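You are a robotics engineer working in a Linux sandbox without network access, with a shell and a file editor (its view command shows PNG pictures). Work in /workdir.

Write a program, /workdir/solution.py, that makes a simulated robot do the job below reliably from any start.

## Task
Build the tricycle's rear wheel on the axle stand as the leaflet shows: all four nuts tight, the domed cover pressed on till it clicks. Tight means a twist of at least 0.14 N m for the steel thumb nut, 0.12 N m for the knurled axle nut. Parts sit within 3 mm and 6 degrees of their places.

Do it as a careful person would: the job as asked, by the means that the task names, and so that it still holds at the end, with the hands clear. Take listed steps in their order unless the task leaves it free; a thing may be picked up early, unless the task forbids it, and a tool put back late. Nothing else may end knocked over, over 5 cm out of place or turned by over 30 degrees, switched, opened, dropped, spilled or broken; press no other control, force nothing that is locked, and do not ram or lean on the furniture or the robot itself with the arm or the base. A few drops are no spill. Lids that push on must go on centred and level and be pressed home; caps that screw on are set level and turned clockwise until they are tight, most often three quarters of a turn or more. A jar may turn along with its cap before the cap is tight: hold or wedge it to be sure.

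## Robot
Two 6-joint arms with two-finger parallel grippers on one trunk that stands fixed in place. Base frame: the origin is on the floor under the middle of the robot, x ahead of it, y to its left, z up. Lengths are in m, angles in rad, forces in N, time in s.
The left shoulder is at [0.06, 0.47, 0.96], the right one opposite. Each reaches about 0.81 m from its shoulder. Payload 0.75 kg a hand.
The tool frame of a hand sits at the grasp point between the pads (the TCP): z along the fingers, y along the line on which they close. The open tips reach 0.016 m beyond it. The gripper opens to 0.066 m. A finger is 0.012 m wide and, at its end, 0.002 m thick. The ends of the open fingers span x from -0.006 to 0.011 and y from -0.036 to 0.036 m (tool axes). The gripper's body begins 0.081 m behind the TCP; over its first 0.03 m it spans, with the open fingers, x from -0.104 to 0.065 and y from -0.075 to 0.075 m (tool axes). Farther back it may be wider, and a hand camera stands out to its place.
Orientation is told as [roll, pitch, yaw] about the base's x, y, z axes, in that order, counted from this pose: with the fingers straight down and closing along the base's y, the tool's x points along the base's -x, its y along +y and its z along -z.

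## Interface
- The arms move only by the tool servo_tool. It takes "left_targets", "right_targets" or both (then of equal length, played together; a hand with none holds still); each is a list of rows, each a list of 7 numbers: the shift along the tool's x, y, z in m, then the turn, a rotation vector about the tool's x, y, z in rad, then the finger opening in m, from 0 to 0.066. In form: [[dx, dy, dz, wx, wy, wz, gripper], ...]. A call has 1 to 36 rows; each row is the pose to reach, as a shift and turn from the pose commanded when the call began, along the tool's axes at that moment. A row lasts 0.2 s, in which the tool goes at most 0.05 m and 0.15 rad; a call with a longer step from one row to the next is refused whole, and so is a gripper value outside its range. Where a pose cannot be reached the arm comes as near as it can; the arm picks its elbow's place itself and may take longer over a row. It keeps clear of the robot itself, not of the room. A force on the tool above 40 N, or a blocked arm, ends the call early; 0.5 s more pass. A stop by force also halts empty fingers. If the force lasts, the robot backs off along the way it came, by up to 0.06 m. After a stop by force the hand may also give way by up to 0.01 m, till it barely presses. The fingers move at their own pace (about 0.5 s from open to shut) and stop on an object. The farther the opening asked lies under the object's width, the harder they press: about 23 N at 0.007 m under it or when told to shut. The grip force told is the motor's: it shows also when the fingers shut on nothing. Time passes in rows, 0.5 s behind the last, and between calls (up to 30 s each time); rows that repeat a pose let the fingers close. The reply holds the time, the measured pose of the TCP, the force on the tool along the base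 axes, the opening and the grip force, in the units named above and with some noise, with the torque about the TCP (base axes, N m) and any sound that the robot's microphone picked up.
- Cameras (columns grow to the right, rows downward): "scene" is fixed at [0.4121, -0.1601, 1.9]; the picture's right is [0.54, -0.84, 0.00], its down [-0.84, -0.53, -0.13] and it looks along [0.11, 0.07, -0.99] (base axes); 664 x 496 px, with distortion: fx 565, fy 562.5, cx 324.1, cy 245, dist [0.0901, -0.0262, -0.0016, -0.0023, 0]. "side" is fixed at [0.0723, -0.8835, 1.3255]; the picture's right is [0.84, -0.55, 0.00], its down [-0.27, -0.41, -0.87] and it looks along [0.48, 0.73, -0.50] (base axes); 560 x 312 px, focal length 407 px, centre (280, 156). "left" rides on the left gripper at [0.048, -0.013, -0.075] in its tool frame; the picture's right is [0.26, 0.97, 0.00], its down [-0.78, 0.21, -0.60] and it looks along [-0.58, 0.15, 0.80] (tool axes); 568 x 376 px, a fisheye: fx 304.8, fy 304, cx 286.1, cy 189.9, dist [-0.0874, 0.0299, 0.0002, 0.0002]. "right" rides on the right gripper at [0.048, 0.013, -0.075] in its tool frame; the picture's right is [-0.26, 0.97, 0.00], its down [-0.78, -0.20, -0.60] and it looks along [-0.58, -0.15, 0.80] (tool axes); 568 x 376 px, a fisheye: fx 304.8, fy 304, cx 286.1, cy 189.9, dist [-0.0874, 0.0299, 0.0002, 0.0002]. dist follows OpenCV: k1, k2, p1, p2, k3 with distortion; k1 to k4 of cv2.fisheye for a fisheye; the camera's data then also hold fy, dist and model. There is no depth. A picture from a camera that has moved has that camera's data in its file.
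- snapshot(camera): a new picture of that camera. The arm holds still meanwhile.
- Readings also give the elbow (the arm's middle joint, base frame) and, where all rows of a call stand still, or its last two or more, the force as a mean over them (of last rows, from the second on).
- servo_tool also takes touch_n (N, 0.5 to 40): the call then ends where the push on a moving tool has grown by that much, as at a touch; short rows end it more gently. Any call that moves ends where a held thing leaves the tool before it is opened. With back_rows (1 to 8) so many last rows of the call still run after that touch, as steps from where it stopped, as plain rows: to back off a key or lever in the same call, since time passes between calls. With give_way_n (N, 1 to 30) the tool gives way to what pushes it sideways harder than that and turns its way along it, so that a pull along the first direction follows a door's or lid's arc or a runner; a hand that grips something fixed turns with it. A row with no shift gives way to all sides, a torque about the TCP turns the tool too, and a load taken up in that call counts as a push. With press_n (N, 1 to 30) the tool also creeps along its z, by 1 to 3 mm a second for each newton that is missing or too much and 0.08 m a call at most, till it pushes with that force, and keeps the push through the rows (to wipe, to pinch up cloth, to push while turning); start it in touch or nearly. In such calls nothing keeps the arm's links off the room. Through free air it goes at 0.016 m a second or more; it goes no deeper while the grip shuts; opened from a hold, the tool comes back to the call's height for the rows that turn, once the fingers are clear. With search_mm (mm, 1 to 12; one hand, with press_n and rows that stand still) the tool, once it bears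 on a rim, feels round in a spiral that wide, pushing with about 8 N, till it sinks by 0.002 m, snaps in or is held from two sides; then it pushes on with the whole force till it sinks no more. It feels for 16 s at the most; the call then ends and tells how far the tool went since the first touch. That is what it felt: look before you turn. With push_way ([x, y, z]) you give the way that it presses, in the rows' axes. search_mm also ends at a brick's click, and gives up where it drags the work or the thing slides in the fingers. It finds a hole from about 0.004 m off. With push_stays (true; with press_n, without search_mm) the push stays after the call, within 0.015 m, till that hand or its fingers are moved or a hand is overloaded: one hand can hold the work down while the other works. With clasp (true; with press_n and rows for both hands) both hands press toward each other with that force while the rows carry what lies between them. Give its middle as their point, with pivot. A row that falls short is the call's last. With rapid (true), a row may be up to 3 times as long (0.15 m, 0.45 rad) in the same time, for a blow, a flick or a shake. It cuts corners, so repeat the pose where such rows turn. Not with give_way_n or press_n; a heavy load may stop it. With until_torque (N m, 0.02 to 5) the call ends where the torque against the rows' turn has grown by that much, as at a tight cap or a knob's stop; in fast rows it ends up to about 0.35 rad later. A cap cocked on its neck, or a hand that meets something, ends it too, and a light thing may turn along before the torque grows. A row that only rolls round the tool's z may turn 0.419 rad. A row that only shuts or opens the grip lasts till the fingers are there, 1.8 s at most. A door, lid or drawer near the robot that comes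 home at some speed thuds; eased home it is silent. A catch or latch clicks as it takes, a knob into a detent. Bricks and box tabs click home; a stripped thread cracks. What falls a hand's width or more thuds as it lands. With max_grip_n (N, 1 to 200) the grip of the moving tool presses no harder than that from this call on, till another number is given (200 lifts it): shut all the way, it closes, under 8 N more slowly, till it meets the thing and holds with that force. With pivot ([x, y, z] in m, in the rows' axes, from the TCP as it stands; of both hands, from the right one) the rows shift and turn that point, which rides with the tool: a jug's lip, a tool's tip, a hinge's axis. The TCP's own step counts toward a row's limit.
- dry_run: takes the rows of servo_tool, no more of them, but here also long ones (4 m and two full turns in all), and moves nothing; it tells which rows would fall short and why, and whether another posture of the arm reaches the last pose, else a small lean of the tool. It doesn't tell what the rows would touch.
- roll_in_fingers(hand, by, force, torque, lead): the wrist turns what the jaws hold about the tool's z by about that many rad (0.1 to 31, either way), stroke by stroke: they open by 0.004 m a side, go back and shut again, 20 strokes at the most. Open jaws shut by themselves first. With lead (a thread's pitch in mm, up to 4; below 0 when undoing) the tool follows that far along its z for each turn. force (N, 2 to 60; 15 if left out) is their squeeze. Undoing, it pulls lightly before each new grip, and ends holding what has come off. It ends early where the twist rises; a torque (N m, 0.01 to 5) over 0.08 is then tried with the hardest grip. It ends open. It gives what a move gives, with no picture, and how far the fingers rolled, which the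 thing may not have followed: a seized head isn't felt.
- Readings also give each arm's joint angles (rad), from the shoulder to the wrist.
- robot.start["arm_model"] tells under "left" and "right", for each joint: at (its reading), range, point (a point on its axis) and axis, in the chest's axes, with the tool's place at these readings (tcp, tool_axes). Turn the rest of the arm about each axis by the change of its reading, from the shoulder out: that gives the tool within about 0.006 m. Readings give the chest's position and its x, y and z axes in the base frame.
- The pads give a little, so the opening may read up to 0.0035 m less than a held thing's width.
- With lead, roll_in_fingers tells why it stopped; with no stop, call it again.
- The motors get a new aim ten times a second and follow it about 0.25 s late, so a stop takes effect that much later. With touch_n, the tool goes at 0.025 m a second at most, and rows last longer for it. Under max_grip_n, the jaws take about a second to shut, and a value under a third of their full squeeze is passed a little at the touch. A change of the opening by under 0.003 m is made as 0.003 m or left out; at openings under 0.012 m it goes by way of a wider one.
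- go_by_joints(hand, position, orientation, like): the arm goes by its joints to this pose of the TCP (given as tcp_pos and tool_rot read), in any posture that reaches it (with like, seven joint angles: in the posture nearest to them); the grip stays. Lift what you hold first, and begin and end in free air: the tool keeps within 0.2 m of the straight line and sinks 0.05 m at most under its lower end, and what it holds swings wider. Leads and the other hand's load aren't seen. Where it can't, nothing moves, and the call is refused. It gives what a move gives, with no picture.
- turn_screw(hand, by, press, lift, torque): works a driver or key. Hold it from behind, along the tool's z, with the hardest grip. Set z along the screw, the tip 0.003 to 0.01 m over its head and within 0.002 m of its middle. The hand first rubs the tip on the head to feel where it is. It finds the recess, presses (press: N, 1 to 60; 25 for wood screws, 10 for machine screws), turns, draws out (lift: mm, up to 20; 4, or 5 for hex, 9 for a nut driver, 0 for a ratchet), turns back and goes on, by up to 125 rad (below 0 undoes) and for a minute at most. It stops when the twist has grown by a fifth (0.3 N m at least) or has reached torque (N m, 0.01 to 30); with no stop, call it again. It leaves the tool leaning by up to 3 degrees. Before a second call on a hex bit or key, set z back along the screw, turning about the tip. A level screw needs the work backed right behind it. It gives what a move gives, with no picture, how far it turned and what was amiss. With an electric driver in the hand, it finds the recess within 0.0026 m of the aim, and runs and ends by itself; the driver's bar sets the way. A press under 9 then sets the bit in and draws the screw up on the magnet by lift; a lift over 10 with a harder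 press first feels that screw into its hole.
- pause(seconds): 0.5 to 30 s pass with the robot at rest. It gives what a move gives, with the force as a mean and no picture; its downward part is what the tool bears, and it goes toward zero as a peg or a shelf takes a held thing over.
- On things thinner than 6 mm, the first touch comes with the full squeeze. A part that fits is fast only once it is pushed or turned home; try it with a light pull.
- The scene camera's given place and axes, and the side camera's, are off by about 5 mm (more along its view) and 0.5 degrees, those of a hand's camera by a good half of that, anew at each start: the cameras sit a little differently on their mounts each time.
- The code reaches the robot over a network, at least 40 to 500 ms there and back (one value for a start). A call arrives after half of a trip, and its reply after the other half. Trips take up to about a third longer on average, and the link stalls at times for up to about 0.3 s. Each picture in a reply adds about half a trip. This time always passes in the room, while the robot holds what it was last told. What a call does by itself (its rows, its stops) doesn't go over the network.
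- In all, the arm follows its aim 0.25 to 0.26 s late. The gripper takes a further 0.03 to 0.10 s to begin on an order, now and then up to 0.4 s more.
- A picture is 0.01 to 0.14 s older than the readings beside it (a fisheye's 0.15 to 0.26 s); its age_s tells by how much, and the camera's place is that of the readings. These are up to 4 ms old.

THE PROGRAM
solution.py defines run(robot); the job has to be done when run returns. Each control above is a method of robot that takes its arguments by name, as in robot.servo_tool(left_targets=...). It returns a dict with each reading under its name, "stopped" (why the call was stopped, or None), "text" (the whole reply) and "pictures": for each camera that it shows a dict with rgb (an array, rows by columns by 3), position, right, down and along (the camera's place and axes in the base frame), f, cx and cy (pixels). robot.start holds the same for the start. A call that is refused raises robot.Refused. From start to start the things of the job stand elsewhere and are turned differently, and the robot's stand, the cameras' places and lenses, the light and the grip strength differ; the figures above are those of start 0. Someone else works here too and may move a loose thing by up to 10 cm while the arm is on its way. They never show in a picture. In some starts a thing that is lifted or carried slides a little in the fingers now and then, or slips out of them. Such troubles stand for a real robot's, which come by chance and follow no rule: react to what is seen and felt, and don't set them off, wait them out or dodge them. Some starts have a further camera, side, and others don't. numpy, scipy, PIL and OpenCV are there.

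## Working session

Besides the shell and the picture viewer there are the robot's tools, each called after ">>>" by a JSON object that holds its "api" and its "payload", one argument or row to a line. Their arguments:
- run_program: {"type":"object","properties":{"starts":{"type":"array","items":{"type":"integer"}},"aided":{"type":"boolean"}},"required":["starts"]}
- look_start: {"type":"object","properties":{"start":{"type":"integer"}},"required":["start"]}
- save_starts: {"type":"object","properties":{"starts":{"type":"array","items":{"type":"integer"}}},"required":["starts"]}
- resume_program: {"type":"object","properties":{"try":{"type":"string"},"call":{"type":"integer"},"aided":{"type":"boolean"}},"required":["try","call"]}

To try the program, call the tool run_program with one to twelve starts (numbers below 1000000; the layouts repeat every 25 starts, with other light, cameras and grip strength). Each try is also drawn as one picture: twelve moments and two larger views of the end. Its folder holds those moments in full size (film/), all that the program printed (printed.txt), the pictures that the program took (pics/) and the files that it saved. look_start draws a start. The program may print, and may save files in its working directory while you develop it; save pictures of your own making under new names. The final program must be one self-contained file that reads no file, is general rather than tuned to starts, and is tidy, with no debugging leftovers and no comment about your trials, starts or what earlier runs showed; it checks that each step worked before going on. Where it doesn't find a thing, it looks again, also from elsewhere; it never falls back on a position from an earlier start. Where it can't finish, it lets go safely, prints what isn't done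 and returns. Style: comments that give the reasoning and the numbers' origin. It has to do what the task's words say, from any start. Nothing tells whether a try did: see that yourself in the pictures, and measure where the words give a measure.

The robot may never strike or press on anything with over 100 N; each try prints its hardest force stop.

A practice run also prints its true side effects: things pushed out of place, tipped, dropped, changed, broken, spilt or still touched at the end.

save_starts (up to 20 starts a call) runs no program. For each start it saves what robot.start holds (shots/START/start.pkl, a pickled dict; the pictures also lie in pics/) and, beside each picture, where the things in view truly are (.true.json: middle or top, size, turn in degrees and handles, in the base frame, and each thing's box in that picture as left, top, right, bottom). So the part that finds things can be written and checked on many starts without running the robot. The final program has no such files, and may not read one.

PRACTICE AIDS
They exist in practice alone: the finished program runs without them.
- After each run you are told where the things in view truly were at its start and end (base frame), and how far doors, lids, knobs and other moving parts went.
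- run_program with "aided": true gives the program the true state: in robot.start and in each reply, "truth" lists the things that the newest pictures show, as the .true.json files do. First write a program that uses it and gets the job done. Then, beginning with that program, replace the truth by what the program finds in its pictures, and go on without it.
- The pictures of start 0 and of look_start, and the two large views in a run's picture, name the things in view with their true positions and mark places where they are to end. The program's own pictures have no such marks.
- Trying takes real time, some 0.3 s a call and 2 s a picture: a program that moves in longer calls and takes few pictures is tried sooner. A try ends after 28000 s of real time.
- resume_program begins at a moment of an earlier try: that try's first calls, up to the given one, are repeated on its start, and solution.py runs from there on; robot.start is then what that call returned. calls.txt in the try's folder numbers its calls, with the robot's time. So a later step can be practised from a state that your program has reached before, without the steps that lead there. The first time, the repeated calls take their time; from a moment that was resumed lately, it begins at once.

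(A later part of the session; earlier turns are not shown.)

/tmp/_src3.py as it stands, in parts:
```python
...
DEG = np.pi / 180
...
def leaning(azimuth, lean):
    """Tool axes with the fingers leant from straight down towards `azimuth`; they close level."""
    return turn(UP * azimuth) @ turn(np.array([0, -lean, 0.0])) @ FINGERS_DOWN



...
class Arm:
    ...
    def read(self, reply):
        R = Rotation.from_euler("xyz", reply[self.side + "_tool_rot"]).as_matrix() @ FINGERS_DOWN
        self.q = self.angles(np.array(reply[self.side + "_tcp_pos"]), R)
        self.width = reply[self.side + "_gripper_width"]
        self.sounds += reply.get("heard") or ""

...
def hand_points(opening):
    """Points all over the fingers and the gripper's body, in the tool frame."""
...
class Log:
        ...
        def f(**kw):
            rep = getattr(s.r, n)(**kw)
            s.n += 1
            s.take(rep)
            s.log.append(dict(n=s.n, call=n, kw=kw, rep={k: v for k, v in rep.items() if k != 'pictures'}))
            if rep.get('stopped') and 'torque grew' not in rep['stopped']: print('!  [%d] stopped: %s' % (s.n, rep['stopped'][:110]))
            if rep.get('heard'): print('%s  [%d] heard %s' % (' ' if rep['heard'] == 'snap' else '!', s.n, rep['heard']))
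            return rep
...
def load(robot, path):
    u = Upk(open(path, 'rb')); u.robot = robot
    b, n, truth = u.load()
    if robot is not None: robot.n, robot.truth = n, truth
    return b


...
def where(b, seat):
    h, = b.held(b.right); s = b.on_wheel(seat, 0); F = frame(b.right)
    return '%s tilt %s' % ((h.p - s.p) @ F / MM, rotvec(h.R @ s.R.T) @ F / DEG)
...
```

```bash
cd /workdir; cat src/h_job.py; cat dev/harness.py exp/full.py exp/body.py
```

```text
# ------------------------------------------------------------ building the wheel

ORDER = ("collar", "studded disc", "tyre", "drilled disc", "thumb nut", "thumb nut", "thumb nut",
         "bush", "washer", "axle nut", "cover")     # as on the leaflet
# Height of each part's underside over the board, in mm, from the stack of the parts' sizes: where
# it meets what it goes on, where it sits by its own weight, and where it ends.
MEETS, SITS, HOME = (dict(zip(dict.fromkeys(ORDER), heights)) for heights in np.array([
    (92.8, 24.3, 24.3), (92.8, 36.3, 36.3), (48.5, 39.4, 39.4), (67.7, 50.3, 50.3), (64, 58.3, 53.3),
    (92.8, 58.3, 58.3), (92.8, 76.3, 76.3), (92.8, 89.3, 81.8), (95, 83.4, 82.3)]).T * MM)
NUTS = {"thumb nut": (0.8 * MM, 0.14), "axle nut": (1.25 * MM, 0.12)}     # pitch (M5, M8), twist asked
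SEATED = 2.2 * MM       # the task allows 3 mm; a picture gives a height to about 0.7 mm
# Studs are told by their angle from the side of the wheel that is nearest to the right shoulder.
IN_REACH = 66 * DEG     # a nut can be set on a stud this far round
QUICK = 0.42            # rad a row, in the strokes that run a free nut down
WORK_ANGLE = 8 * DEG    # here the hand can swing round a thumb nut without meeting the axle


class Job(Handler):
    """Builds the wheel. A seat is a part's pose in the wheel's frame, so it follows stand and wheel."""

    def __init__(self, robot):
        super().__init__(robot)
        self.thumb_nuts = []    # the seats of those that are tight

    def start(self):
        for arm in self.arms:
            known = arm.calibrate_mount(self.robot.start["pictures"][arm.side])
            self.rest(arm)
            if not known and not arm.calibrate_mount(self.picture(arm.side)):
                print(f"The {arm.side} fingers don't show clearly; going by the camera's given place.")
        cameras = ["scene"] * 2 + ["side"] * ("side" in self.robot.start["pictures"])
        if not any(self.find_board(self.picture(camera)) for camera in cameras):
            raise Trouble("the board with the axle stand is nowhere to be seen")
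        self.survey()
        self.make_room()

    def make_room(self):
        """Small parts that lie close behind the stand are moved while a hand can still get at them."""
        for kind in [body.kind for body in self.loose if body.kind in SMALL and self.screened(body.middle)]:
            try:
                part = self.locate(kind)
                _, arm, held = max(self.first_grasps(part, False), key=lambda way: way[0], default=(0, None, None))
                if arm:
                    self.pick(arm, part, held)
            except Mishap as mishap:
                print(f"Left for later: {mishap}.")
                self.recover()
            self.empty_hands()

    def picture(self, camera):
        return self.robot.snapshot(camera=camera)["pictures"][camera]

    # Seats.

    def on_wheel(self, seat, height):
        """Where a part is that is lined up with its seat, with its underside at that height."""
        return Body(seat.kind, np.r_[seat.p[:2], height], seat.R).borne_by(self.wheel.p, self.wheel.R)

    def angle_of(self, seat):
        return wrap(azimuth_of(self.wheel.R @ seat.p) - azimuth_of(self.right.shoulder - self.axle))

    def free_studs(self):
        seats = [Body("thumb nut", np.r_[stud * MM, 0]) for stud in STUDS]
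        return [seat for seat in seats if all(norm((seat.p - nut.p)[:2]) > 0.01 for nut in self.thumb_nuts)]

    def seats(self, kind):
        """All the ways in which a part may sit."""
        places = [np.zeros(3)]
        if kind == "thumb nut":
            places = [seat.p for seat in self.free_studs() if abs(self.angle_of(seat)) < IN_REACH + 10 * DEG]
        return [Body(kind, place + UP * SITS[kind], turn(UP * spin))
                for place in places for spin in (SPINS[::12] if kind == "drilled disc" else SPINS)]

    # Putting a part on.

    def hand_at(self, seat, height):
        part = self.on_wheel(seat, height)
        return hand_for(self.right.held, part.p, part.R)

    def height(self):
        """Of the held part's underside over the board."""
        return self.held(self.right)[0].p[2] - self.axle[2]

    def line_up(self, seat):
        """Bring the held part to just over its seat, correcting by eye on the way down."""
        arm, meets = self.right, MEETS[seat.kind]
        if self.height() < meets + 3 * MM and norm((self.held(arm)[0].p - self.on_wheel(seat, 0).p)[:2]) < 0.01:
            arm.rise(meets + 6 * MM - self.height(), rest=2)
        else:
            self.cross_to(arm, *self.hand_at(seat, CROSSING))
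        for gap in np.array([7, 3, 3, 3]) * MM:
            self.check_hold(arm)
            p, R = self.hand_at(seat, meets + gap)
            tolerance = np.array([0.6, 0.6, 1.8]) * MM
            if gap < 5 * MM and norm((arm.pose()[0] - p) / tolerance) < 1.6:
                break
            arm.settle(p, R, tolerance, 5, 0.008)

    def wiggle(self, seat, radius):
        """Stir the held part round its seat under a light push (4 N), so that it finds its way on."""
        arm, height, path = self.right, self.height() - 6 * MM, []
        for share in np.arange(1, 17) / 16:
            shift = radius * np.sin(np.pi * share) * heading(4 * np.pi * share)
            spin = radius / STUD_CIRCLE * np.sin(2 * np.pi * share) * (seat.kind == "drilled disc")
            part = self.on_wheel(seat, height)
            path.append(arm.solve(*hand_for(arm.held, part.p + shift, turn(UP * spin) @ part.R)))
        arm.follow(path, rest=2, free=False)

    def slide_on(self, seat):
        """Lower the held part in steps so short that the soft arm presses 7 N at most if it catches."""
        arm, sits, radii = self.right, SITS[seat.kind], [2.5 * MM, 1.5 * MM]
        while self.height() > sits + 1.5 * MM:
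            goal = max(self.height() - 10 * MM, sits - 3 * MM)
            arm.move(*self.hand_at(seat, goal), 0.004, rest=2, free=False)
            if self.height() > max(goal + 4 * MM, sits + 1.5 * MM):
                if not radii:
                    break
                self.wiggle(seat, radii.pop())

    def put_on(self, seat):
        """Put the held part on its seat and let go of it."""
        arm, kind = self.right, seat.kind
        # What is well onto the axle slides down by itself; anything else has to go most of the way.
        low_enough = max(MEETS[kind] - 9 * MM, (MEETS[kind] + SITS[kind]) / 2 if kind in NUTS else SITS[kind] + 3 * MM)
        for _ in range(3):
            self.line_up(seat)
            arm.sounds = ""
            self.slide_on(seat)
            self.check_hold(arm)
            if self.height() < low_enough:
                break
        else:
            arm.rise(MEETS[kind] + 0.01 - self.height())
            self.set_down(arm)
            raise Mishap(f"the {kind} would not go on")
        if kind in NUTS:    # a short twist starts the thread
            place = self.on_wheel(seat, self.height() - 1 * MM).p
            self.glide(arm.held, place, bearing(arm.pose()[1]) - 15 * DEG, free=False)
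        if kind == "cover":
            self.press((8, 12, 16))
        self.let_go(arm, kind)

    # Nuts and cover.

    def turned_to(self, seat, angle, height):
        """Reckon with the wheel turned so that a stud is at that angle; gives the seat's place then."""
        if seat.kind == "thumb nut":
            self.wheel.R = turn(UP * (angle - self.angle_of(seat))) @ self.wheel.R
        return self.on_wheel(seat, height).p

    def hand_on(self, held, place, azimuth):
        """The hand's pose on an upright part at that place, facing that way."""
        return hand_for(held, place, turn(UP * (azimuth - bearing(held.R.T))))

    def sweep(self, held, place, most):
        """The widest clockwise swing that the hand has round a nut: its merit, first and last azimuth."""
        azimuths = azimuth_of(place - self.right.shoulder) + np.linspace(most, -most, 19)
        eases = np.array([self.ease(self.right, *self.hand_on(held, place, azimuth), GRIPS[held.kind][0] + SPARE,
                                    rise=0.01) for azimuth in azimuths])
        best = (0,) + (bearing(self.right.pose()[1]),) * 2
        for free, run in itertools.groupby(range(19), key=lambda i: eases[i] > 0.03):
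            run = list(run)
            first, last = azimuths[run[0]], azimuths[run[-1]]
            best = max(best, (free * (first - last + 0.5 * eases[run].mean()), first, last), key=lambda way: way[0])
        return best

    def glide(self, held, place, azimuth, **options):
        """Swing the hand about a nut's axis, while the nut goes round the axle to `place`."""
        arm, middle = self.right, pinched(held)
        (p0, R0), (p1, R1) = arm.pose(), self.hand_on(held, place, azimuth)
        swung = wrap(bearing(R1) - bearing(R0))
        lean = rotvec(turn(-UP * swung) @ R1 @ R0.T)
        start, end = p0 + R0 @ middle - self.axle, p1 + R1 @ middle - self.axle
        round_axle = wrap(azimuth_of(end) - azimuth_of(start)) * (held.kind == "thumb nut")
        end, path, step = turn(-UP * round_axle) @ end, [], QUICK if options.get("rapid") else 0.125
        for s in eased(int(max(abs(swung), abs(round_axle), norm(lean)) / step) + 1):
            R = turn(UP * swung * s) @ turn(lean * s) @ R0
            path.append(arm.solve(self.axle + turn(UP * round_axle * s) @ (start + (end - start) * s) - R @ middle, R))
        return arm.follow(path, **options)

    def come_round(self, held, seat, height, azimuth):
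        """Bring the open fingers down round a nut that is on its seat."""
        arm = self.right
        arm.opening = GRIPS[seat.kind][0] + SPARE
        self.cross_to(arm, *self.hand_on(held, self.on_wheel(seat, height + 25 * MM).p, azimuth))
        self.look(arm, *([] if seat in self.thumb_nuts else [self.on_wheel(seat, height)]))
        for over, step in ((16 * MM, 0.012), (0, 0.006)):
            arm.settle(*self.hand_on(held, self.on_wheel(seat, height + over).p, azimuth), 1.5 * MM, 3, step)

    def turn_wheel(self, seat, height, by):
        """Turn the wheel by a thumb nut, hand and wheel as one."""
        arm, start = self.right, self.on_wheel(seat, height).p
        end, outward = self.axle + turn(UP * by) @ (start - self.axle), azimuth_of(start - arm.shoulder)

        def ease(held, azimuth):
            return min(self.ease(arm, *self.hand_on(held, start, azimuth), GRIPS[seat.kind][0] + SPARE),
                       arm.slack(*self.hand_on(held, end, azimuth + by)) / 0.3)

        held, azimuth = max(itertools.product([grasp(seat.kind, 0, slant) for slant in SLANTS],
                                              outward - by / 2 + np.arange(-30, 31, 10) * DEG),
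                            key=lambda way: ease(*way))
        self.come_round(held, seat, height, azimuth)
        self.close_on(arm, seat.kind)
        self.glide(held, end, azimuth + by - 3 * DEG, free=False)     # any twist left over tightens
        self.let_go_of_nut(held, seat)
        self.look(arm)

    def bring_free_stud(self):
        for _ in range(4):
            free = min(map(self.angle_of, self.free_studs()), key=abs)
            if abs(free) < IN_REACH:
                return
            seat = min(self.thumb_nuts, key=lambda seat: abs(self.angle_of(seat)))
            angle = self.angle_of(seat)
            goal = np.clip(angle - free + np.sign(free) * 50 * DEG, -72 * DEG, 72 * DEG)
            self.turn_wheel(seat, HOME["thumb nut"], goal - angle)
        raise Trouble("the wheel does not turn to a free stud")

    def let_go_of_nut(self, held, seat):
        """The hand tells where the nut has got to, and with it the wheel."""
        p, R = self.right.pose()
        self.turned_to(seat, self.angle_of(held.borne_by(p, R).within(self.wheel.p, self.wheel.R)), 0)
        self.let_go(self.right, seat.kind)

    def screw(self, seat, height):
        """Run a nut down stroke by stroke and tighten it."""
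        arm, kind = self.right, seat.kind
        (pitch, twist), home, width = NUTS[kind], HOME[kind], GRIPS[kind][0]
        if kind == "thumb nut" and abs(self.angle_of(seat) - WORK_ANGLE) > 15 * DEG:
            self.turn_wheel(seat, height, WORK_ANGLE - self.angle_of(seat))
        place = self.on_wheel(seat, home).p
        _, first, last, held = max(((*self.sweep(held, place, 45 * DEG), held)
                                    for held in (grasp(kind, 0, slant) for slant in SLANTS)), key=lambda way: way[0])
        if first - last < 20 * DEG:
            raise Trouble(f"there is no room to turn the {kind}")
        self.come_round(held, seat, height, first)
        # A free nut takes under 0.07 N m and is run down quickly. Once it bears, two slow strokes go well
        # beyond the twist asked, or until the fingers slip; more follow until one shows that twist.
        advance, firm = pitch * (first - last) / (2 * np.pi), 0
        for stroke in range(int(1.4 * (height - home + 1 * MM) / advance) + 18):
            height = max(height - advance, home)
            place = self.turned_to(seat, WORK_ANGLE, height)
            limit = (0.07, 0.2, 0.2, twist, twist, twist, twist)[firm % 7]
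            bears = not self.glide(held, place - UP * 0.7 * MM, last, free=False, opening=0, rapid=not firm,
                                   until_torque=limit)
            self.check_grip(arm, kind)
            if bears and firm == 14:
                print(f"The {kind} is as tight as the fingers get it, but they slip before that twist shows.")
            if bears and (limit == twist or firm == 14):
                return self.let_go_of_nut(held, seat)
            firm += firm % 7 > 0 or bears
            if firm:
                arm.push(0)
            # A nut that bears drags the wheel round; fingers that open less bring it back.
            self.glide(held, place, first, opening=width + (SPARE / 2 if firm else SPARE), rapid=True)
            arm.settle(*self.hand_on(held, place, first), 2.5 * MM, 4, 0.006)
            if stroke % 5 == 4 and not firm:
                nut = self.gauge(self.look(arm, self.on_wheel(seat, height)), seat)
                height = np.clip((height + nut.p[2] - self.axle[2]) / 2, home, SITS[kind]) if nut else height
        arm.rise(HOVER)
        raise Mishap(f"the {kind} does not get tight")

    def press(self, forces):
        """Push straight down, harder and harder, until the cover clicks."""
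        for force in forces:
            if not self.clicked():
                self.right.push(-UP * force)

    def clicked(self):
        return "snap" in self.right.sounds or "click" in self.right.sounds

    def press_dome(self, seat):
        """Where the fingers slid on the cover's wall, their shut tips press on its top."""
        arm, top = self.right, self.on_wheel(seat, SITS["cover"] + HEIGHT["cover"]).p
        outward = azimuth_of(top - arm.shoulder)
        ways = [leaning(outward, slant) for slant in SLANTS]
        R = max(ways, key=lambda R: min(arm.slack(top + UP * 0.03 - R @ PINCH, R), 0.15) - 0.1 * R[2, 2])
< truncated lines 280-354 >
...eat)
                clicked = kind == "cover" and self.clicked()
                part = self.inspect(seat)
                height = part.p[2] - self.axle[2] if part else HOME[kind]
                if not (part or fast or clicked):
                    seat = None
                elif not (fast or clicked) and (height > SITS[kind] + SEATED or part.tilt > 5 * DEG):
                    arm, held = self.choose_grasp(part, self.seats(kind))
                    self.pick(arm, part, held)
                elif kind in NUTS and not (tight and height < HOME[kind] + SEATED):
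                    fast = True     # on its thread: from now on it must not be pulled at
                    self.screw(seat, np.clip(height, HOME[kind], SITS[kind]))
                    tight = True
                elif kind == "cover" and not clicked:
                    self.press_dome(seat)
                else:
                    return self.enter(seat)
            except Mishap as error:
                mishap = error
                print(f"Trying again: {mishap}.")
        raise Trouble(f"the {kind} could not be fitted")

    def empty_hands(self):
        for arm, _ in itertools.product(self.arms, range(3)):
            try:
                if arm.held:
                    self.set_down(arm)
            except Mishap:
                self.recover()

    def finish(self):
        """Leave nothing in the hands, and take them out of the way."""
        self.empty_hands()
        for arm in self.arms:
            self.rest(arm)


def run(robot):
    job = Job(robot)
    try:
        job.start()
        for kind in ORDER:
            job.mount(kind)
        print("The wheel is built: four nuts tight, the cover clicked home.")
    except (Trouble, robot.Refused) as trouble:
        print(f"Stopped: {trouble}. Not done: {', '.join(ORDER[len(job.built):])}.")
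    try:
        job.finish()
    except (Trouble, robot.Refused) as trouble:
        print(f"The hands could not be cleared: {trouble}.")


# ===================================================================== dev harness
import pickle, os, time, sys, traceback
np.set_printoptions(precision=1, suppress=True, linewidth=200)
NAME={'black axle collar':'collar','studded wheel disc':'studded disc','solid tyre':'tyre','drilled wheel disc':'drilled disc','nylon wheel bush':'bush','thick axle washer':'washer','steel thumb nut':'thumb nut','knurled axle nut':'axle nut','domed axle cover':'cover','axle stand':'stand','wheel board':'board'}


class Log:
    def __init__(s, robot):
        s.r, s.start, s.Refused, s.n, s.log, s.truth, s.t = robot, robot.start, robot.Refused, 0, [], {}, 0
        s.pic, s.first_truth = 0, None
        s.take(robot.start)

    def take(s, rep):
        s.t = rep.get('t', s.t)
        s.last_truth = rep.get('truth') or []
        for t in s.last_truth:
            if t['name'] not in s.truth: s.truth[t['name']] = t

    def __getattr__(s, n):
        if n.startswith('__'): raise AttributeError(n)
        def f(**kw):
            rep = getattr(s.r, n)(**kw)
            s.n += 1
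            s.take(rep)
            s.log.append(dict(n=s.n, call=n, kw=kw, rep={k: v for k, v in rep.items() if k != 'pictures'}))
            if rep.get('stopped') and 'torque grew' not in rep['stopped']: print('!  [%d] stopped: %s' % (s.n, rep['stopped'][:110]))
            if rep.get('heard'): print('%s  [%d] heard %s' % (' ' if rep['heard'] == 'snap' else '!', s.n, rep['heard']))
            return rep
        return f


class Pk(pickle.Pickler):
    def persistent_id(s, o):
        if isinstance(o, Log): return ('robot',)
        if isinstance(o, View) and not getattr(o, 'keep', 0): return ('none',)
        if isinstance(o, Shape) and any(v is o for v in SHAPES.values()): return ('shape', [k for k, v in SHAPES.items() if v is o][0])
        if isinstance(o, type) and o.__name__ in ('Shape', 'Bench', 'Handler', 'Arm', 'Body', 'View', 'Job') : return ('class', o.__name__)
        return None


class Upk(pickle.Unpickler):
    def persistent_load(s, i):
        return None if i[0] == 'none' else s.robot if i[0] == 'robot' else SHAPES[i[1]] if i[0] == 'shape' else globals()[i[1]]


def save(b, tag):
    with open('state_%s.pkl' % tag, 'wb') as f: Pk(f).dump((b, b.robot.n, b.robot.truth))
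    print('== state %s at call %d, t=%.0f, cpu=%.0f' % (tag, b.robot.n, b.robot.t, time.process_time()))


def load(robot, path):
    u = Upk(open(path, 'rb')); u.robot = robot
    b, n, truth = u.load()
    if robot is not None: robot.n, robot.truth = n, truth
    return b


def true_of(b, p):
    w = b.robot.truth['thick axle washer']['centre']
    S = np.array([w[0] + 0.15, w[1] - 0.23, 0.7487])
    yaw = wrap(azimuth_of(b.board.R[:, 0]), np.pi)
    return S + turn(-UP * yaw) @ (p - b.board.p - b.board.R @ AXLE)


def compare(b, things):
    for t in things:
        k = NAME.get(t['name'])
        if k in (None, 'stand', 'board'): continue
        c = [x for x in b.loose if x.kind == k]
        x = min(c, key=lambda x: norm(true_of(b, x.middle) - t['centre']), default=None)
        if x is None or norm(true_of(b, x.middle) - t['centre']) > 0.03: print('   MISSING', k, t['centre'], t.get('tilt'))
        else:
            e = (true_of(b, x.middle) - t['centre']) * 1e3
            tl = x.tilt / DEG
            if k in EITHER_WAY_UP: tl = min(tl, 180 - tl)
            if norm(e[:2]) > 2 or abs(e[2]) > 2.5 or abs(tl - (t.get('tilt') or 0)) > 4: print('   %s err %s tilt %.0f/%s m %.2f' % (k, e, tl, t.get('tilt'), x.match))
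    if len(b.loose + b.built) != 11: print('   count', len(b.loose + b.built), [x.kind for x in b.loose])


def show(view, bodies, name, scale=2, crop=None, hiders=(), gain=1.0):
    im = np.clip(view.rgb[..., ::-1] * gain, 0, 255).astype(np.uint8)
    x0, y0, x1, y1 = [int(c) for c in crop] if crop is not None else (0, 0, view.width, view.height)
    x0 = max(x0, 0); y0 = max(y0, 0)
    im = cv2.resize(im[y0:y1, x0:x1], None, fx=scale, fy=scale, interpolation=cv2.INTER_CUBIC)
    for i, b in enumerate(bodies):
        l, uv, n, num = visible_edges(view, b, list(bodies) + list(hiders))
        for u in uv:
            c = ((u - (x0, y0) + 0.5) * scale - 0.5)
            cv2.circle(im, (int(c[0] * 16), int(c[1] * 16)), 12 if scale >= 2 else 8, [(255, 255, 0), (255, 0, 255), (0, 255, 0), (0, 255, 255)][i % 4], -1, cv2.LINE_AA, 4)
    if name: cv2.imwrite(name + '.jpg', im, [cv2.IMWRITE_JPEG_QUALITY, 92])
    return im


_look = Bench.look
def look(self, arm, *a, **k):
    view = _look(self, arm, *a, **k)
    view.call = self.robot.n
    with open('view_%03d.pkl' % view.call, 'wb') as f:
        v = copy.copy(view); v.rgb = np.clip(v.rgb, 0, 255).astype(np.uint8); v.smooth = v.field = None; v.keep = 1
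        Pk(f).dump((v, self))
    return view
Bench.look = look


class Tee:
    """everything goes to out.txt; only lines that start with ! are printed"""
    def __init__(s, out): s.out, s.f, s.buf = out, open('out.txt', 'w'), ''
    def write(s, t):
        s.f.write(t); s.f.flush(); s.buf += t
        while '\n' in s.buf:
            line, s.buf = s.buf.split('\n', 1)
            if line.startswith(('!', 'Trying', 'Stopped', 'The ')): s.out.write(line + '\n')
    def flush(s): pass


_run = run
def run(robot):
    pickle.dump(robot.start, open('start.pkl', 'wb'))
    robot = Log(robot)
    sys.stdout = Tee(sys.stdout)
    try:
        go(robot)
    except Exception:
        traceback.print_exc(file=sys.stdout); print('! crashed', traceback.format_exc().split('\n')[-2])
    finally:
        pickle.dump(robot.log, open('log.pkl', 'wb'))
        print('!end: calls %d t=%.0f cpu=%.0f' % (robot.n, robot.t, time.process_time()))


def truth_of(b, body):
    e = true_of(b, body.middle)
    c = [t for t in b.robot.last_truth if NAME.get(t['name']) == body.kind]
    t = min(c, key=lambda t: norm(e - t['centre']), default=None)
    if t is None: return ''
    return 'est-true %s z %.1f tilt %s yaw %s' % ((e - t['centre']) * 1e3, t['foot_top_z'][0] * 1e3 - 748.7, t['tilt'], t['yaw'])


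def trace(cls, name, before=None, after=None):
    f = getattr(cls, name)
    def g(self, *a, **k):
        x = before(self, *a, **k) if before else None
        r = f(self, *a, **k)
        if after: after(self, x, r, *a, **k)
        return r
    setattr(cls, name, g)

def say(b, *a): print(' [%d]' % b.robot.n, *a)
def frame(arm): return turn(UP * bearing(arm.pose()[1]))

def t_survey(b, x, r):
    say(b, 'survey: missing', b.missing())
    if b.robot.first_truth and not b.built and not hasattr(b, 'surveyed'): b.surveyed = 1; compare(b, b.robot.first_truth)
trace(Bench, 'survey', after=t_survey)
def t_board(b, x, r, pic): b.robot.first_truth = b.robot.last_truth
trace(Bench, 'find_board', after=t_board)
def t_place(b, x, r, arm, view, *a):
    if not view.placed: say(b, 'view not placed')
    elif norm(b.axle - x) > 1.2 * MM: say(b, 'stand shifted', (b.axle - x) / MM, 'match %.2f/%.2f' % (view.match, view.stand.match))
trace(Bench, 'place', lambda b, *a: b.axle.copy(), t_place)
def t_pick(b, arm, part, held, giver=None):
    R = hand_for(held, part.p, part.R)[1]
    say(b, 'pick', part.kind, arm.side, 'at', (part.p - b.axle) / MM, 'tilt %.0f' % (part.tilt / DEG), 'slant %.0f az %.0f' % (np.arccos(-held.R[2, 2]) / DEG, bearing(R) / DEG), 'seat ease %.2f' % (b.best_seat(held, b.seats(part.kind))[0] if b.seats(part.kind) else -1))
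trace(Handler, 'pick', t_pick)
def t_close(b, x, r, arm, kind):
    if not getattr(b, 'screwing', 0): say(b, '  closed %.1f of %.1f' % (arm.width / MM, GRIPS[kind][0] / MM), b.robot.log[-1]['rep'][arm.side + '_gripper_force'], 'moved', (arm.pose()[0] - x) @ frame(arm) / MM)
trace(Handler, 'close_on', lambda b, arm, kind: arm.pose()[0], t_close)
def t_hold(b, old, body, arm):
    R = arm.pose()[1]
    say(b, '  hold m %.2f/%.2f n %d' % (body.match, body.all_round, body.seen), 'shift', R @ (arm.held.middle - old.middle) @ frame(arm) / MM, 'turn', R @ rotvec(arm.held.R @ old.R.T) @ frame(arm) / DEG, 'w %.1f' % (arm.width / MM), truth_of(b, b.held(arm)[0]))
trace(Handler, 'check_hold', lambda b, arm: arm.held, t_hold)
trace(Handler, 'set_down', lambda b, arm: say(b, 'set down', arm.side))
def t_settle(arm, n, r, p, R, *a):
    e = (arm.pose()[0] - p) @ frame(arm) / MM
    print('      settle', arm.robot.n - n, e, rotvec(arm.pose()[1] @ R.T) @ frame(arm) / DEG) if norm(e) > 1.5 and arm.robot.n - n else 0
    STATS.append((arm.robot.n - n, norm(e)))
STATS = []
trace(Arm, 'settle', lambda arm, *a: arm.robot.n, t_settle)
def where(b, seat):
    h, = b.held(b.right); s = b.on_wheel(seat, 0); F = frame(b.right)
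    return '%s tilt %s' % ((h.p - s.p) @ F / MM, rotvec(h.R @ s.R.T) @ F / DEG)
trace(Job, 'put_on', lambda b, seat: say(b, 'put on', seat.kind, 'ease %.2f' % b.best_seat(b.right.held, [seat])[0], 'angle %.0f' % (b.angle_of(seat) / DEG) * (seat.kind == 'thumb nut')))
for _n in ('line_up', 'wiggle', 'slide_on'):
    trace(Job, _n, after=lambda b, x, r, seat, *a, n=_n: say(b, ' ', n, where(b, seat)))
def t_gauge(b, x, part, view, seat):
    say(b, '  gauge', part and 'm %.2f/%.2f n %d %s tilt %.1f %s' % (part.match, part.all_round, part.seen, (part.p - b.on_wheel(seat, 0).p) / MM, part.tilt / DEG, truth_of(b, part)))
trace(Job, 'gauge', after=t_gauge)
def t_glide(b, x, r, held, place, azimuth, **k):
    arm = b.right; p, R = arm.pose(); rep = b.robot.log[-1]['rep']
    d = (p - b.hand_on(held, place, bearing(R))[0]) @ turn(UP * azimuth_of(place - arm.shoulder)) / MM
    if not r or norm(d) > globals().get('DMIN', 7) or k.get('until_torque', 0) > 0.07 or not getattr(b, 'screwing', 0):
        say(b, '  glide', k.get('until_torque', ''), 'STOP' * (not r), 'az %.0f -> %.0f (%.0f)' % (x / DEG, bearing(R) / DEG, azimuth / DEG), d, 'Tz %.2f w %.1f t %.1f' % (rep['right_torque'][2], arm.width / MM, rep['t']))
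    b.turned = getattr(b, 'turned', 0) + (x - bearing(R)) * (arm.opening == 0)
trace(Job, 'glide', lambda b, *a, **k: bearing(b.right.pose()[1]), t_glide)
def t_screw(b, *a): b.screwing, b.turned = 1, 0; say(b, 'screw')
def t_screwed(b, *a): b.screwing = 0; say(b, 'tight after %.1f turns' % (b.turned / 2 / np.pi))
trace(Job, 'screw', t_screw, t_screwed)
trace(Job, 'turn_wheel', lambda b, seat, h, by: say(b, 'turn wheel from %.0f by %.0f' % (b.angle_of(seat) / DEG, by / DEG)), lambda b, x, r, seat, h, by: say(b, '  now at %.0f' % (b.angle_of(seat) / DEG)))
trace(Job, 'press_dome', lambda b, seat: print('! press dome'))
trace(Arm, 'push', lambda arm, f: print('   push', f) if norm(f) else 0)
trace(Job, 'enter', after=lambda b, x, r, seat: save(b, '%02d' % len(b.built)))
trace(Job, 'start', after=lambda b, x, r: save(b, '00'))
trace(Job, 'recover', lambda b: save(b, 'mishap%d' % b.robot.n))

def final(b):
    """truth of the finished wheel"""
    b.robot.snapshot(camera='scene'); T = b.robot.last_truth
    S = [t for t in T if t['name'] == 'axle stand']
    s = np.array(STATS); print('settles', len(s), 'mean tries %.2f' % s[:, 0].mean(), 'err pct', np.percentile(s[:, 1], (50, 90, 100))) if len(s) else 0
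    for t in T:
        if NAME.get(t['name']): print('  truth', NAME[t['name']], (np.array(t['centre']) - true_of(b, b.axle)) * 1e3, 'tilt', t['tilt'], 'z %.1f' % (t['foot_top_z'][0] * 1e3 - 748.7))
trace(Job, 'finish', after=lambda b, x, r: final(b) if b.robot.truth else 0)

def resume(robot, path, recover=False):
    b = load(robot, path)
    robot.first_truth = None
    try:
        if recover: b.recover()
        for kind in ORDER[len(b.built):]: b.mount(kind)
        print('The wheel is built')
    except Trouble as t: print('Stopped', t)
    b.finish()

class Enough(Exception): pass
T0 = time.time()
_take = Log.take
def take(s, rep):
    _take(s, rep)
    if time.time() - T0 > 105 * 60: raise Enough('real time is up')
Log.take = take
def t_rec(b):
    b.mishaps = getattr(b, 'mishaps', 0) + 1
    if b.mishaps > 7: raise Enough('too many mishaps')
trace(Job, 'recover', t_rec)
trace(Job, 'enter', after=lambda *a: print('   real %.0f min' % ((time.time() - T0) / 60)))

def go(robot):
    _run(robot)

def go(robot):
    b = Job(robot); arm = b.right
    p0, R0, _ = arm.chain(arm.aim)
    import re
    out = []
    for y in (-0.1, -0.25):
      for az, lean in ((0, 0), (180, 0), (90, 0), (30, 45), (180, -28), (90, 45), (60, 50), (150, -45)):
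        R = leaning(az * DEG, lean * DEG)
        line = '!y%.2f az%d l%d:' % (y, az, lean)
        for x in (0.18, 0.22, 0.26, 0.28, 0.30, 0.32, 0.34, 0.38):
            zs = np.r_[0.98, np.arange(0.92, 0.745, -0.006)]
            rows = [[*((np.array([x, y, z]) - p0) @ R0).tolist(), *rotvec(R0.T @ R).tolist(), 0.035] for z in zs]
            try: t = robot.dry_run(right_targets=rows)['text']
            except robot.Refused as e: t = str(e)
            if not out: print('!', t[:600].replace('\n', ' | '))
            out.append((x, y, az, lean, zs, t))
    pickle.dump(out, open('dry.pkl', 'wb'))
```

```bash
cd /workdir; sed -n 275,360p src/h_job.py; python3 - <<'E'
import pickle,re
o=pickle.load(open('runs/038_start54/dry.pkl','rb'))
print(o[0][5][:900])
import collections
cur=None
for x,y,az,lean,zs,t in o:
    if (y,az,lean)!=cur: cur=(y,az,lean); print('\ny',y,'az',az,'lean',lean,end=': ')
    rows=[int(n) for n in re.findall(r'row (\d+)',t)]
    body='body' in t
    print('x%.2f:%s%s'%(x, ('%.3f'%zs[rows[0]-1]) if rows else '-', 'B' if body else ''),end='  ')
E
```

```text
        """Where the fingers slid on the cover's wall, their shut tips press on its top."""
        arm, top = self.right, self.on_wheel(seat, SITS["cover"] + HEIGHT["cover"]).p
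        outward = azimuth_of(top - arm.shoulder)
        ways = [leaning(outward, slant) for slant in SLANTS]
        R = max(ways, key=lambda R: min(arm.slack(top + UP * 0.03 - R @ PINCH, R), 0.15) - 0.1 * R[2, 2])
        tip = TIP_CORNERS[(TIP_CORNERS @ R[2]).argmin()]
        arm.opening = 0
        self.cross_to(arm, top + UP * 25 * MM - R @ tip, R)
        arm.settle(top + UP * 3 * MM - R @ tip, R, 1.5 * MM, 3, 0.008)
        arm.move(top - UP * 3 * MM - R @ tip, R, 0.003, free=False)
        self.press((10, 15, 20, 25, 30))
        self.let_go(arm, "cover")

    # Checking.

    def gauge(self, view, seat):
        """The part as the view shows it, anywhere on its way down to its seat; None if it isn't there."""
        others, best = self.things(), (0, None)
        for height in np.arange(HOME[seat.kind], MEETS[seat.kind] + 2 * MM, 0.7 * MM):
            part = self.on_wheel(seat, height)
            _, uv, normal, _ = visible_edges(view, part, others)
            if len(uv) > 15:
                best = max(best, (edge_agreement(view, view.edges(), uv, normal) * np.sqrt(len(uv)), part),
                           key=lambda trial: trial[0])
        part = best[1]
        if part is None:
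            return None
        if part.kind == "studded disc":     # it may have spun on its way down
            spun_to_edges(view, part, others, np.arange(-60, 60, 1.5) * DEG)
        fit([view], [expect(part, (0.7 * MM, 0.7 * MM, 1.5 * MM), 0.03)], (3, 2, 1.5), others)
        part.views = [view]
        return part if part.match > 0.4 else None

    def inspect(self, seat):
        """See that a part which was let go is on its seat, if need be from a second place."""
        expected = self.on_wheel(seat, SITS[seat.kind])
        part = self.gauge(self.look(self.right, expected), seat)
        if part is None:
            view = self.look_at(self.right, expected.middle, 0.12 + RADIUS[seat.kind])
            part = view and self.gauge(view, seat)
        if part and part.kind == "studded disc":
            self.wheel.R = turn(UP * azimuth_of(part.R[:, 0]))
        return part

    def enter(self, seat):
        """Count a part as built. From now on it is a landmark; the tyre, with its play, only hides."""
        kind, place = seat.kind, np.r_[seat.p[:2], HOME[seat.kind]]
        names = ("tubes",) if kind == "tyre" else ("tubes", "rings", "walls")
        self.stand.shape = self.stand.shape.joined(seat.shape, place, True, names)
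        self.wheel.shape = self.wheel.shape.joined(seat.shape, place, False, names)
        self.built.append(kind)
        self.thumb_nuts += [seat] * (kind == "thumb nut")
        alike = sorted((body for body in self.loose if body.kind == kind), key=lambda body: -body.merit)
        self.loose = [body for body in self.loose if body not in alike[ORDER.count(kind) - self.built.count(kind):]]

    def recover(self):
        """After a mishap: note what has fallen from the fingers, and get them clear."""
        for arm in self.arms:
            arm.push(0)
            if arm.held and arm.width < GRIPS[arm.held.kind][0] - 6 * MM:
                place, kind, arm.held = self.held(arm)[0].middle, arm.held.kind, None
                self.loose.append(Body(kind, np.r_[place[:2], self.floor(place)]))
            if not arm.held:
                arm.grip(arm.width + SPARE)
            if arm.pose()[0][2] < self.board.p[2] + CROSSING + 0.02:
                arm.rise(HOVER)

    def mount(self, kind):
        """One part, from finding it to seeing it home; after a mishap, from wherever it then is."""
        seat, fast, tight, mishap = None, False, False, None
        for _ in range(12):
            try:
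                if mishap:
                    self.recover()
                mishap, holding = None, self.right.held or self.left.held
                if holding or seat is None:
                    if kind == "thumb nut" and not holding:
                        self.bring_free_stud()
                    seat = self.take(kind, self.seats(kind))
                    self.put_on(seat)
                clicked = kind == "cover" and self.clicked()
                part = self.inspect(seat)
                height = part.p[2] - self.axle[2] if part else HOME[kind]
                if not (part or fast or clicked):
                    seat = None
                elif not (fast or clicked) and (height > SITS[kind] + SEATED or part.tilt > 5 * DEG):
right hand would fall short: row 14, 15, 16, 17, 18, 19, 20, 21, 22, 23, 24, 25, 26, 27, 28, 29, 30, 31 (row 14: the arm would meet the robot's body; short by 0.007 m and 0.0 rad; no clear posture reaches the last pose from here)

y -0.1 az 0 lean 0: x0.18:0.848B  x0.22:0.764B  x0.26:-  x0.28:-  x0.30:-  x0.32:-  x0.34:-  x0.38:-  
y -0.1 az 180 lean 0: x0.18:0.848B  x0.22:-  x0.26:-  x0.28:-  x0.30:-  x0.32:-  x0.34:-  x0.38:-  
y -0.1 az 90 lean 0: x0.18:0.848B  x0.22:0.830B  x0.26:-  x0.28:-  x0.30:-  x0.32:-  x0.34:-  x0.38:-  
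y -0.1 az 30 lean 45: x0.18:0.848B  x0.22:0.830B  x0.26:0.818B  x0.28:0.782B  x0.30:0.746B  x0.32:-  x0.34:-  x0.38:-  
y -0.1 az 180 lean -28: x0.18:0.842B  x0.22:0.806B  x0.26:0.800B  x0.28:0.800B  x0.30:0.800B  x0.32:0.794B  x0.34:-  x0.38:-  
y -0.1 az 90 lean 45: x0.18:0.848B  x0.22:0.842B  x0.26:-  x0.28:-  x0.30:-  x0.32:-  x0.34:-  x0.38:-  
y -0.1 az 60 lean 50: x0.18:0.848B  x0.22:0.842B  x0.26:0.920  x0.28:0.920  x0.30:-  x0.32:-  x0.34:-  x0.38:-  
y -0.1 az 150 lean -45: x0.18:0.842B  x0.22:0.836B  x0.26:0.836B  x0.28:0.836B  x0.30:0.836B  x0.32:0.830B  x0.34:-  x0.38:-  
y -0.25 az 0 lean 0: x0.18:0.848B  x0.22:0.758B  x0.26:-  x0.28:-  x0.30:-  x0.32:-  x0.34:-  x0.38:-  
y -0.25 az 180 lean 0: x0.18:0.848B  x0.22:-  x0.26:-  x0.28:-  x0.30:-  x0.32:-  x0.34:-  x0.38:-  
y -0.25 az 90 lean 0: x0.18:0.848B  x0.22:0.830B  x0.26:-  x0.28:-  x0.30:-  x0.32:-  x0.34:-  x0.38:-  
y -0.25 az 30 lean 45: x0.18:0.848B  x0.22:0.830B  x0.26:0.818B  x0.28:0.782  x0.30:0.776  x0.32:0.770  x0.34:0.764  x0.38:-  
y -0.25 az 180 lean -28: x0.18:0.836B  x0.22:0.806B  x0.26:0.800B  x0.28:0.800B  x0.30:0.800B  x0.32:0.794B  x0.34:-  x0.38:-  
y -0.25 az 90 lean 45: x0.18:0.848B  x0.22:0.836B  x0.26:0.746  x0.28:-  x0.30:-  x0.32:-  x0.34:-  x0.38:-  
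y -0.25 az 60 lean 50: x0.18:0.914  x0.22:0.836B  x0.26:0.818B  x0.28:0.800  x0.30:0.788  x0.32:0.770  x0.34:0.758  x0.38:-  
y -0.25 az 150 lean -45: x0.18:0.842B  x0.22:0.836B  x0.26:0.836B  x0.28:0.836B  x0.30:0.836B  x0.32:0.830B  x0.34:-  x0.38:-  
```

```bash
cd /workdir; cat dev/lib3.py | head -40; cat dev/feas.py; cat tmp/ed.py; cat > tmp/bd.py <<'E'
import sys,pickle,re
exec(''.join(open('/workdir/src/'+f).read() for f in sorted(__import__('os').listdir('/workdir/src')) if f.endswith('.py')))
o=pickle.load(open('/workdir/runs/038_start54/dry.pkl','rb'))
H=hand_points(0.035)
for x,y,az,lean,zs,t in o:
    rows=[int(n) for n in re.findall(r'row (\d+)',t)]
    if not rows or 'meet the robot' not in t or y!=-0.1: continue
    z=zs[rows[0]-1]+0.003
    R=leaning(az*DEG,lean*DEG)
    X=np.array([x,y,z])+H@R.T
    # for candidate corner (X0,Z0): signed distance
    out=[]
    for X0,Z0 in ((0.19,0.83),(0.2,0.83),(0.21,0.835)):
        d=np.maximum(X[:,0]-X0,X[:,2]-Z0)
        dd=np.where(d<0,d,np.hypot(np.maximum(X[:,0]-X0,0),np.maximum(X[:,2]-Z0,0)))
        i=dd.argmin(); out.append('%5.0f'%(dd[i]*1e3))
    print(x,az,lean,'z %.3f'%z,out,(H[i]*1e3).round(),(X[i]*1e3).round())
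E
python3 tmp/bd.py
```

```text
import sys,glob,json,pickle,os,time
sys.path.insert(0,'/workdir/dev')
from plot import *
_src='\n'.join(open(f).read() for f in sorted(glob.glob('/workdir/src/*.py'))+['/workdir/dev/harness.py'])
open('/tmp/_src3.py','w').write(_src)
exec(compile(_src,'/tmp/_src3.py','exec'),globals())
Bench.look=_look
def load_view(f):
    u=Upk(open(f,'rb')); u.robot=None; v,b=u.load()
    v.rgb=v.rgb.astype(np.float32); v.smooth=cv2.GaussianBlur(v.rgb,(0,0),0.6); return v,b
def views_of(run): return sorted(glob.glob(run+'/view_*.pkl'))
def load_pic(f):
    d=json.load(open(f[:-4]+'.json')); d['rgb']=cv2.imread(f)[...,::-1].copy(); return d
def pics(run,cam=None):
    return sorted(glob.glob(run+'/pics/*_%s.png'%(cam or '*')),key=lambda f:int(os.path.basename(f).split('_')[0]))
def start_truth(s):
    d={}
    for f in glob.glob(f'/workdir/shots/{s%25}/pics/*.true.json'):
        for t in json.load(open(f))['things']: d[(t['name'],tuple(t['centre']))]=t
    return list(d.values())
def label(im,text):
    cv2.putText(im,text,(3,14),0,0.5,(0,0,0),3); cv2.putText(im,text,(3,14),0,0.5,(0,255,255),1); return im
import sys; sys.path.insert(0,'/workdir/dev')
from lib3 import *
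class R:
    n=0
    def __init__(s,k): s.start=pickle.load(open('/workdir/shots/%d/start.pkl'%k,'rb'))
def bench(k):
    b=Job(R(k)); T=start_truth(k); w=[t for t in T if t['name']=='thick axle washer'][0]['centre']
    S=np.array([w[0]+.15,w[1]-.23,.7487]); p=S-AXLE
    b.board,b.pegs,b.stand,b.wheel=(Body(kind,p+pl) for kind,pl in (("board",np.zeros(3)),("pegs",PEG),("stand",AXLE),("wheel",AXLE)))
    for t in T:
        kind=NAME.get(t['name'])
        if kind in (None,'stand','board'): continue
        c=np.array(t['centre']); tl=(t.get('tilt') or 0)*DEG
        if any(norm(x.middle-c)<.005 for x in b.loose): continue
        ax=UP*np.cos(tl)+b.on_board(c)[1]*np.sin(tl)
        b.loose.append(Body(kind,c-ax*HEIGHT[kind]/2,swing(UP,ax)@turn(UP*t['yaw']*DEG)))
    return b
def plan(b,kind):
    out=[]; part=[x for x in b.loose if x.kind==kind][0]; seats=b.seats(kind)
    for i in range(5):
        try: arm,held=b.choose_grasp(part,seats)
        except Trouble as t: out.append('NOGRASP'); b.loose.remove(part); return out,seats[0]
        p,R_=hand_for(held,part.p,part.R); e=b.ease(arm,p,R_,GRIPS[kind][0]+PLAY,part)
        out.append('%s%.0f'%(arm.side[0].upper(),np.arccos(-held.R[2,2])/DEG)+('(%.2f)'%e)*int(e<.12)); b.loose.remove(part)
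        if kind=='tyre' and arm is b.left and held.p[1]<0: out.append('over'); return out,seats[0]
        if arm is b.right:
            e,seat=b.best_seat(held,seats)
            if e>0: out.append('[%.2f]'%e*int(e<.12)); return out,seat
        m,p,R_=b.way_down(arm,held)
        if m<-5: out.append('NOSPOT'); return out,seats[0]
        x=held.borne_by(p,R_); tl=x.tilt
        if tl>3*DEG: out.append('t%.0f'%(tl/DEG))
        ax=UP if tl<40*DEG else -UP if tl>140*DEG else unit(x.axis*(1,1,0))
        if kind in EITHER_WAY_UP and ax[2]<0: ax=UP
        mid=np.r_[x.middle[:2],b.board.p[2]+(HEIGHT[kind]/2 if abs(ax[2])>.5 else RADIUS[kind])]
        part=Body(kind,mid-ax*HEIGHT[kind]/2,swing(x.axis,ax)@x.R); b.loose.append(part)
    out.append('LOOP'); b.loose.remove(part); return out,seats[0]
import lib3; lib3.save=lambda *a:0
if __name__=='__main__':
  for k in map(int,sys.argv[1:]):
    b=bench(k); line='%2d d%.2f n%d '%(k,norm((b.axle-b.right.shoulder)[:2]),len(b.loose))
    for kind in ORDER:
        if not any(x.kind==kind for x in b.loose): line+=' ?'+kind; continue
        if kind=='thumb nut':
            s=b.free_studs()[0]; b.turned_to(s,50*DEG,0)
        out,seat=plan(b,kind); line+=' |'+kind[:2]+' '+''.join(out)
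        if kind in NUTS:
            place=b.turned_to(seat,WORK_ANGLE,HOME[kind])
            _,f,l=max((b.sweep(grasp(kind,0,s),place,45*DEG) for s in SLANTS),key=lambda w:w[0]); line+=' sw%.0f'%((f-l)/DEG)
        b.enter(seat)
    print(line,flush=True)
def sub(path, old, new, count=1):
    path = '/workdir/' + path
    s = open(path).read()
    assert s.count(old) >= 1, (path, old[:70])
    open(path, 'w').write(s.replace(old, new, count))
def between(path, start, end, new):
    path = '/workdir/' + path
    s = open(path).read()
    a = s.index(start); b = s.index(end, a) if end else len(s)
    open(path, 'w').write(s[:a] + new + s[b:])
0.18 0 0 z 0.851 ['    5', '    5', '   -0'] [ 8. 18. 16.] [172. -82. 835.]
0.22 0 0 z 0.767 ['    3', '   -8', '  -17'] [ 28.  24. -50.] [192. -76. 817.]
0.18 180 0 z 0.851 ['    5', '    5', '   -0'] [ 8. 18. 16.] [ 188. -118.  835.]
0.18 90 0 z 0.851 ['    5', '    5', '   -0'] [ 8. 18. 16.] [ 162. -108.  835.]
0.22 90 0 z 0.833 ['    4', '   -3', '  -11'] [10. 23.  9.] [ 197. -110.  824.]
0.18 30 45 z 0.851 ['    3', '    3', '   -2'] [ 8. 18. 16.] [176. -82. 833.]
0.22 30 45 z 0.833 ['    1', '   -3', '   -8'] [11. 26.  3.] [202. -81. 823.]
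0.26 30 45 z 0.821 ['   -1', '   -1', '   -6'] [ 58. -26. -70.] [ 195. -168.  829.]
0.28 30 45 z 0.785 ['  -14', '  -24', '  -34'] [ 65.  30. -81.] [ 176. -126.  796.]
0.3 30 45 z 0.749 ['  -13', '  -23', '  -33'] [  65.   30. -111.] [ 177. -136.  782.]
0.18 180 -28 z 0.845 ['    0', '    0', '   -5'] [-1. 18. 16.] [ 187. -118.  830.]
0.22 180 -28 z 0.809 ['   -1', '   -6', '  -11'] [-16.  22. -25.] [ 194. -122.  824.]
0.26 180 -28 z 0.803 ['   -4', '   -4', '   -9'] [-104.  -30.  -81.] [130. -70. 826.]
0.28 180 -28 z 0.803 ['   -4', '   -4', '   -9'] [-104.  -30.  -81.] [150. -70. 826.]
0.3 180 -28 z 0.803 ['   -4', '   -4', '   -9'] [-104.  -30.  -81.] [170. -70. 826.]
0.32 180 -28 z 0.797 ['    0', '  -10', '  -15'] [-104.  -30.  -81.] [190. -70. 820.]
0.18 90 45 z 0.851 ['    3', '    3', '   -2'] [ 8. 18. 16.] [162. -94. 833.]
0.22 90 45 z 0.845 ['    7', '    0', '   -8'] [ 8. 20. 16.] [200. -94. 827.]
0.18 60 50 z 0.851 ['    4', '    4', '   -1'] [ 8. 18. 16.] [168. -85. 834.]
0.22 60 50 z 0.845 ['    7', '    2', '   -4'] [10. 18.  9.] [205. -90. 831.]
0.18 150 -45 z 0.845 ['   -1', '   -1', '   -6'] [-104.  -30.  -81.] [ 82.  -9. 829.]
0.22 150 -45 z 0.839 ['   -7', '   -7', '  -12'] [-104.  -30.  -81.] [122.  -9. 823.]
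0.26 150 -45 z 0.839 ['   -7', '   -7', '  -12'] [-104.  -30.  -81.] [162.  -9. 823.]
0.28 150 -45 z 0.839 ['   -7', '   -7', '  -12'] [-104.  -30.  -81.] [182.  -9. 823.]
0.3 150 -45 z 0.839 ['   -7', '   -7', '  -12'] [-104.  -20.  -81.] [197. -17. 823.]
0.32 150 -45 z 0.833 ['    2', '   -8', '  -18'] [-104.   30.  -81.] [192. -61. 817.]
```

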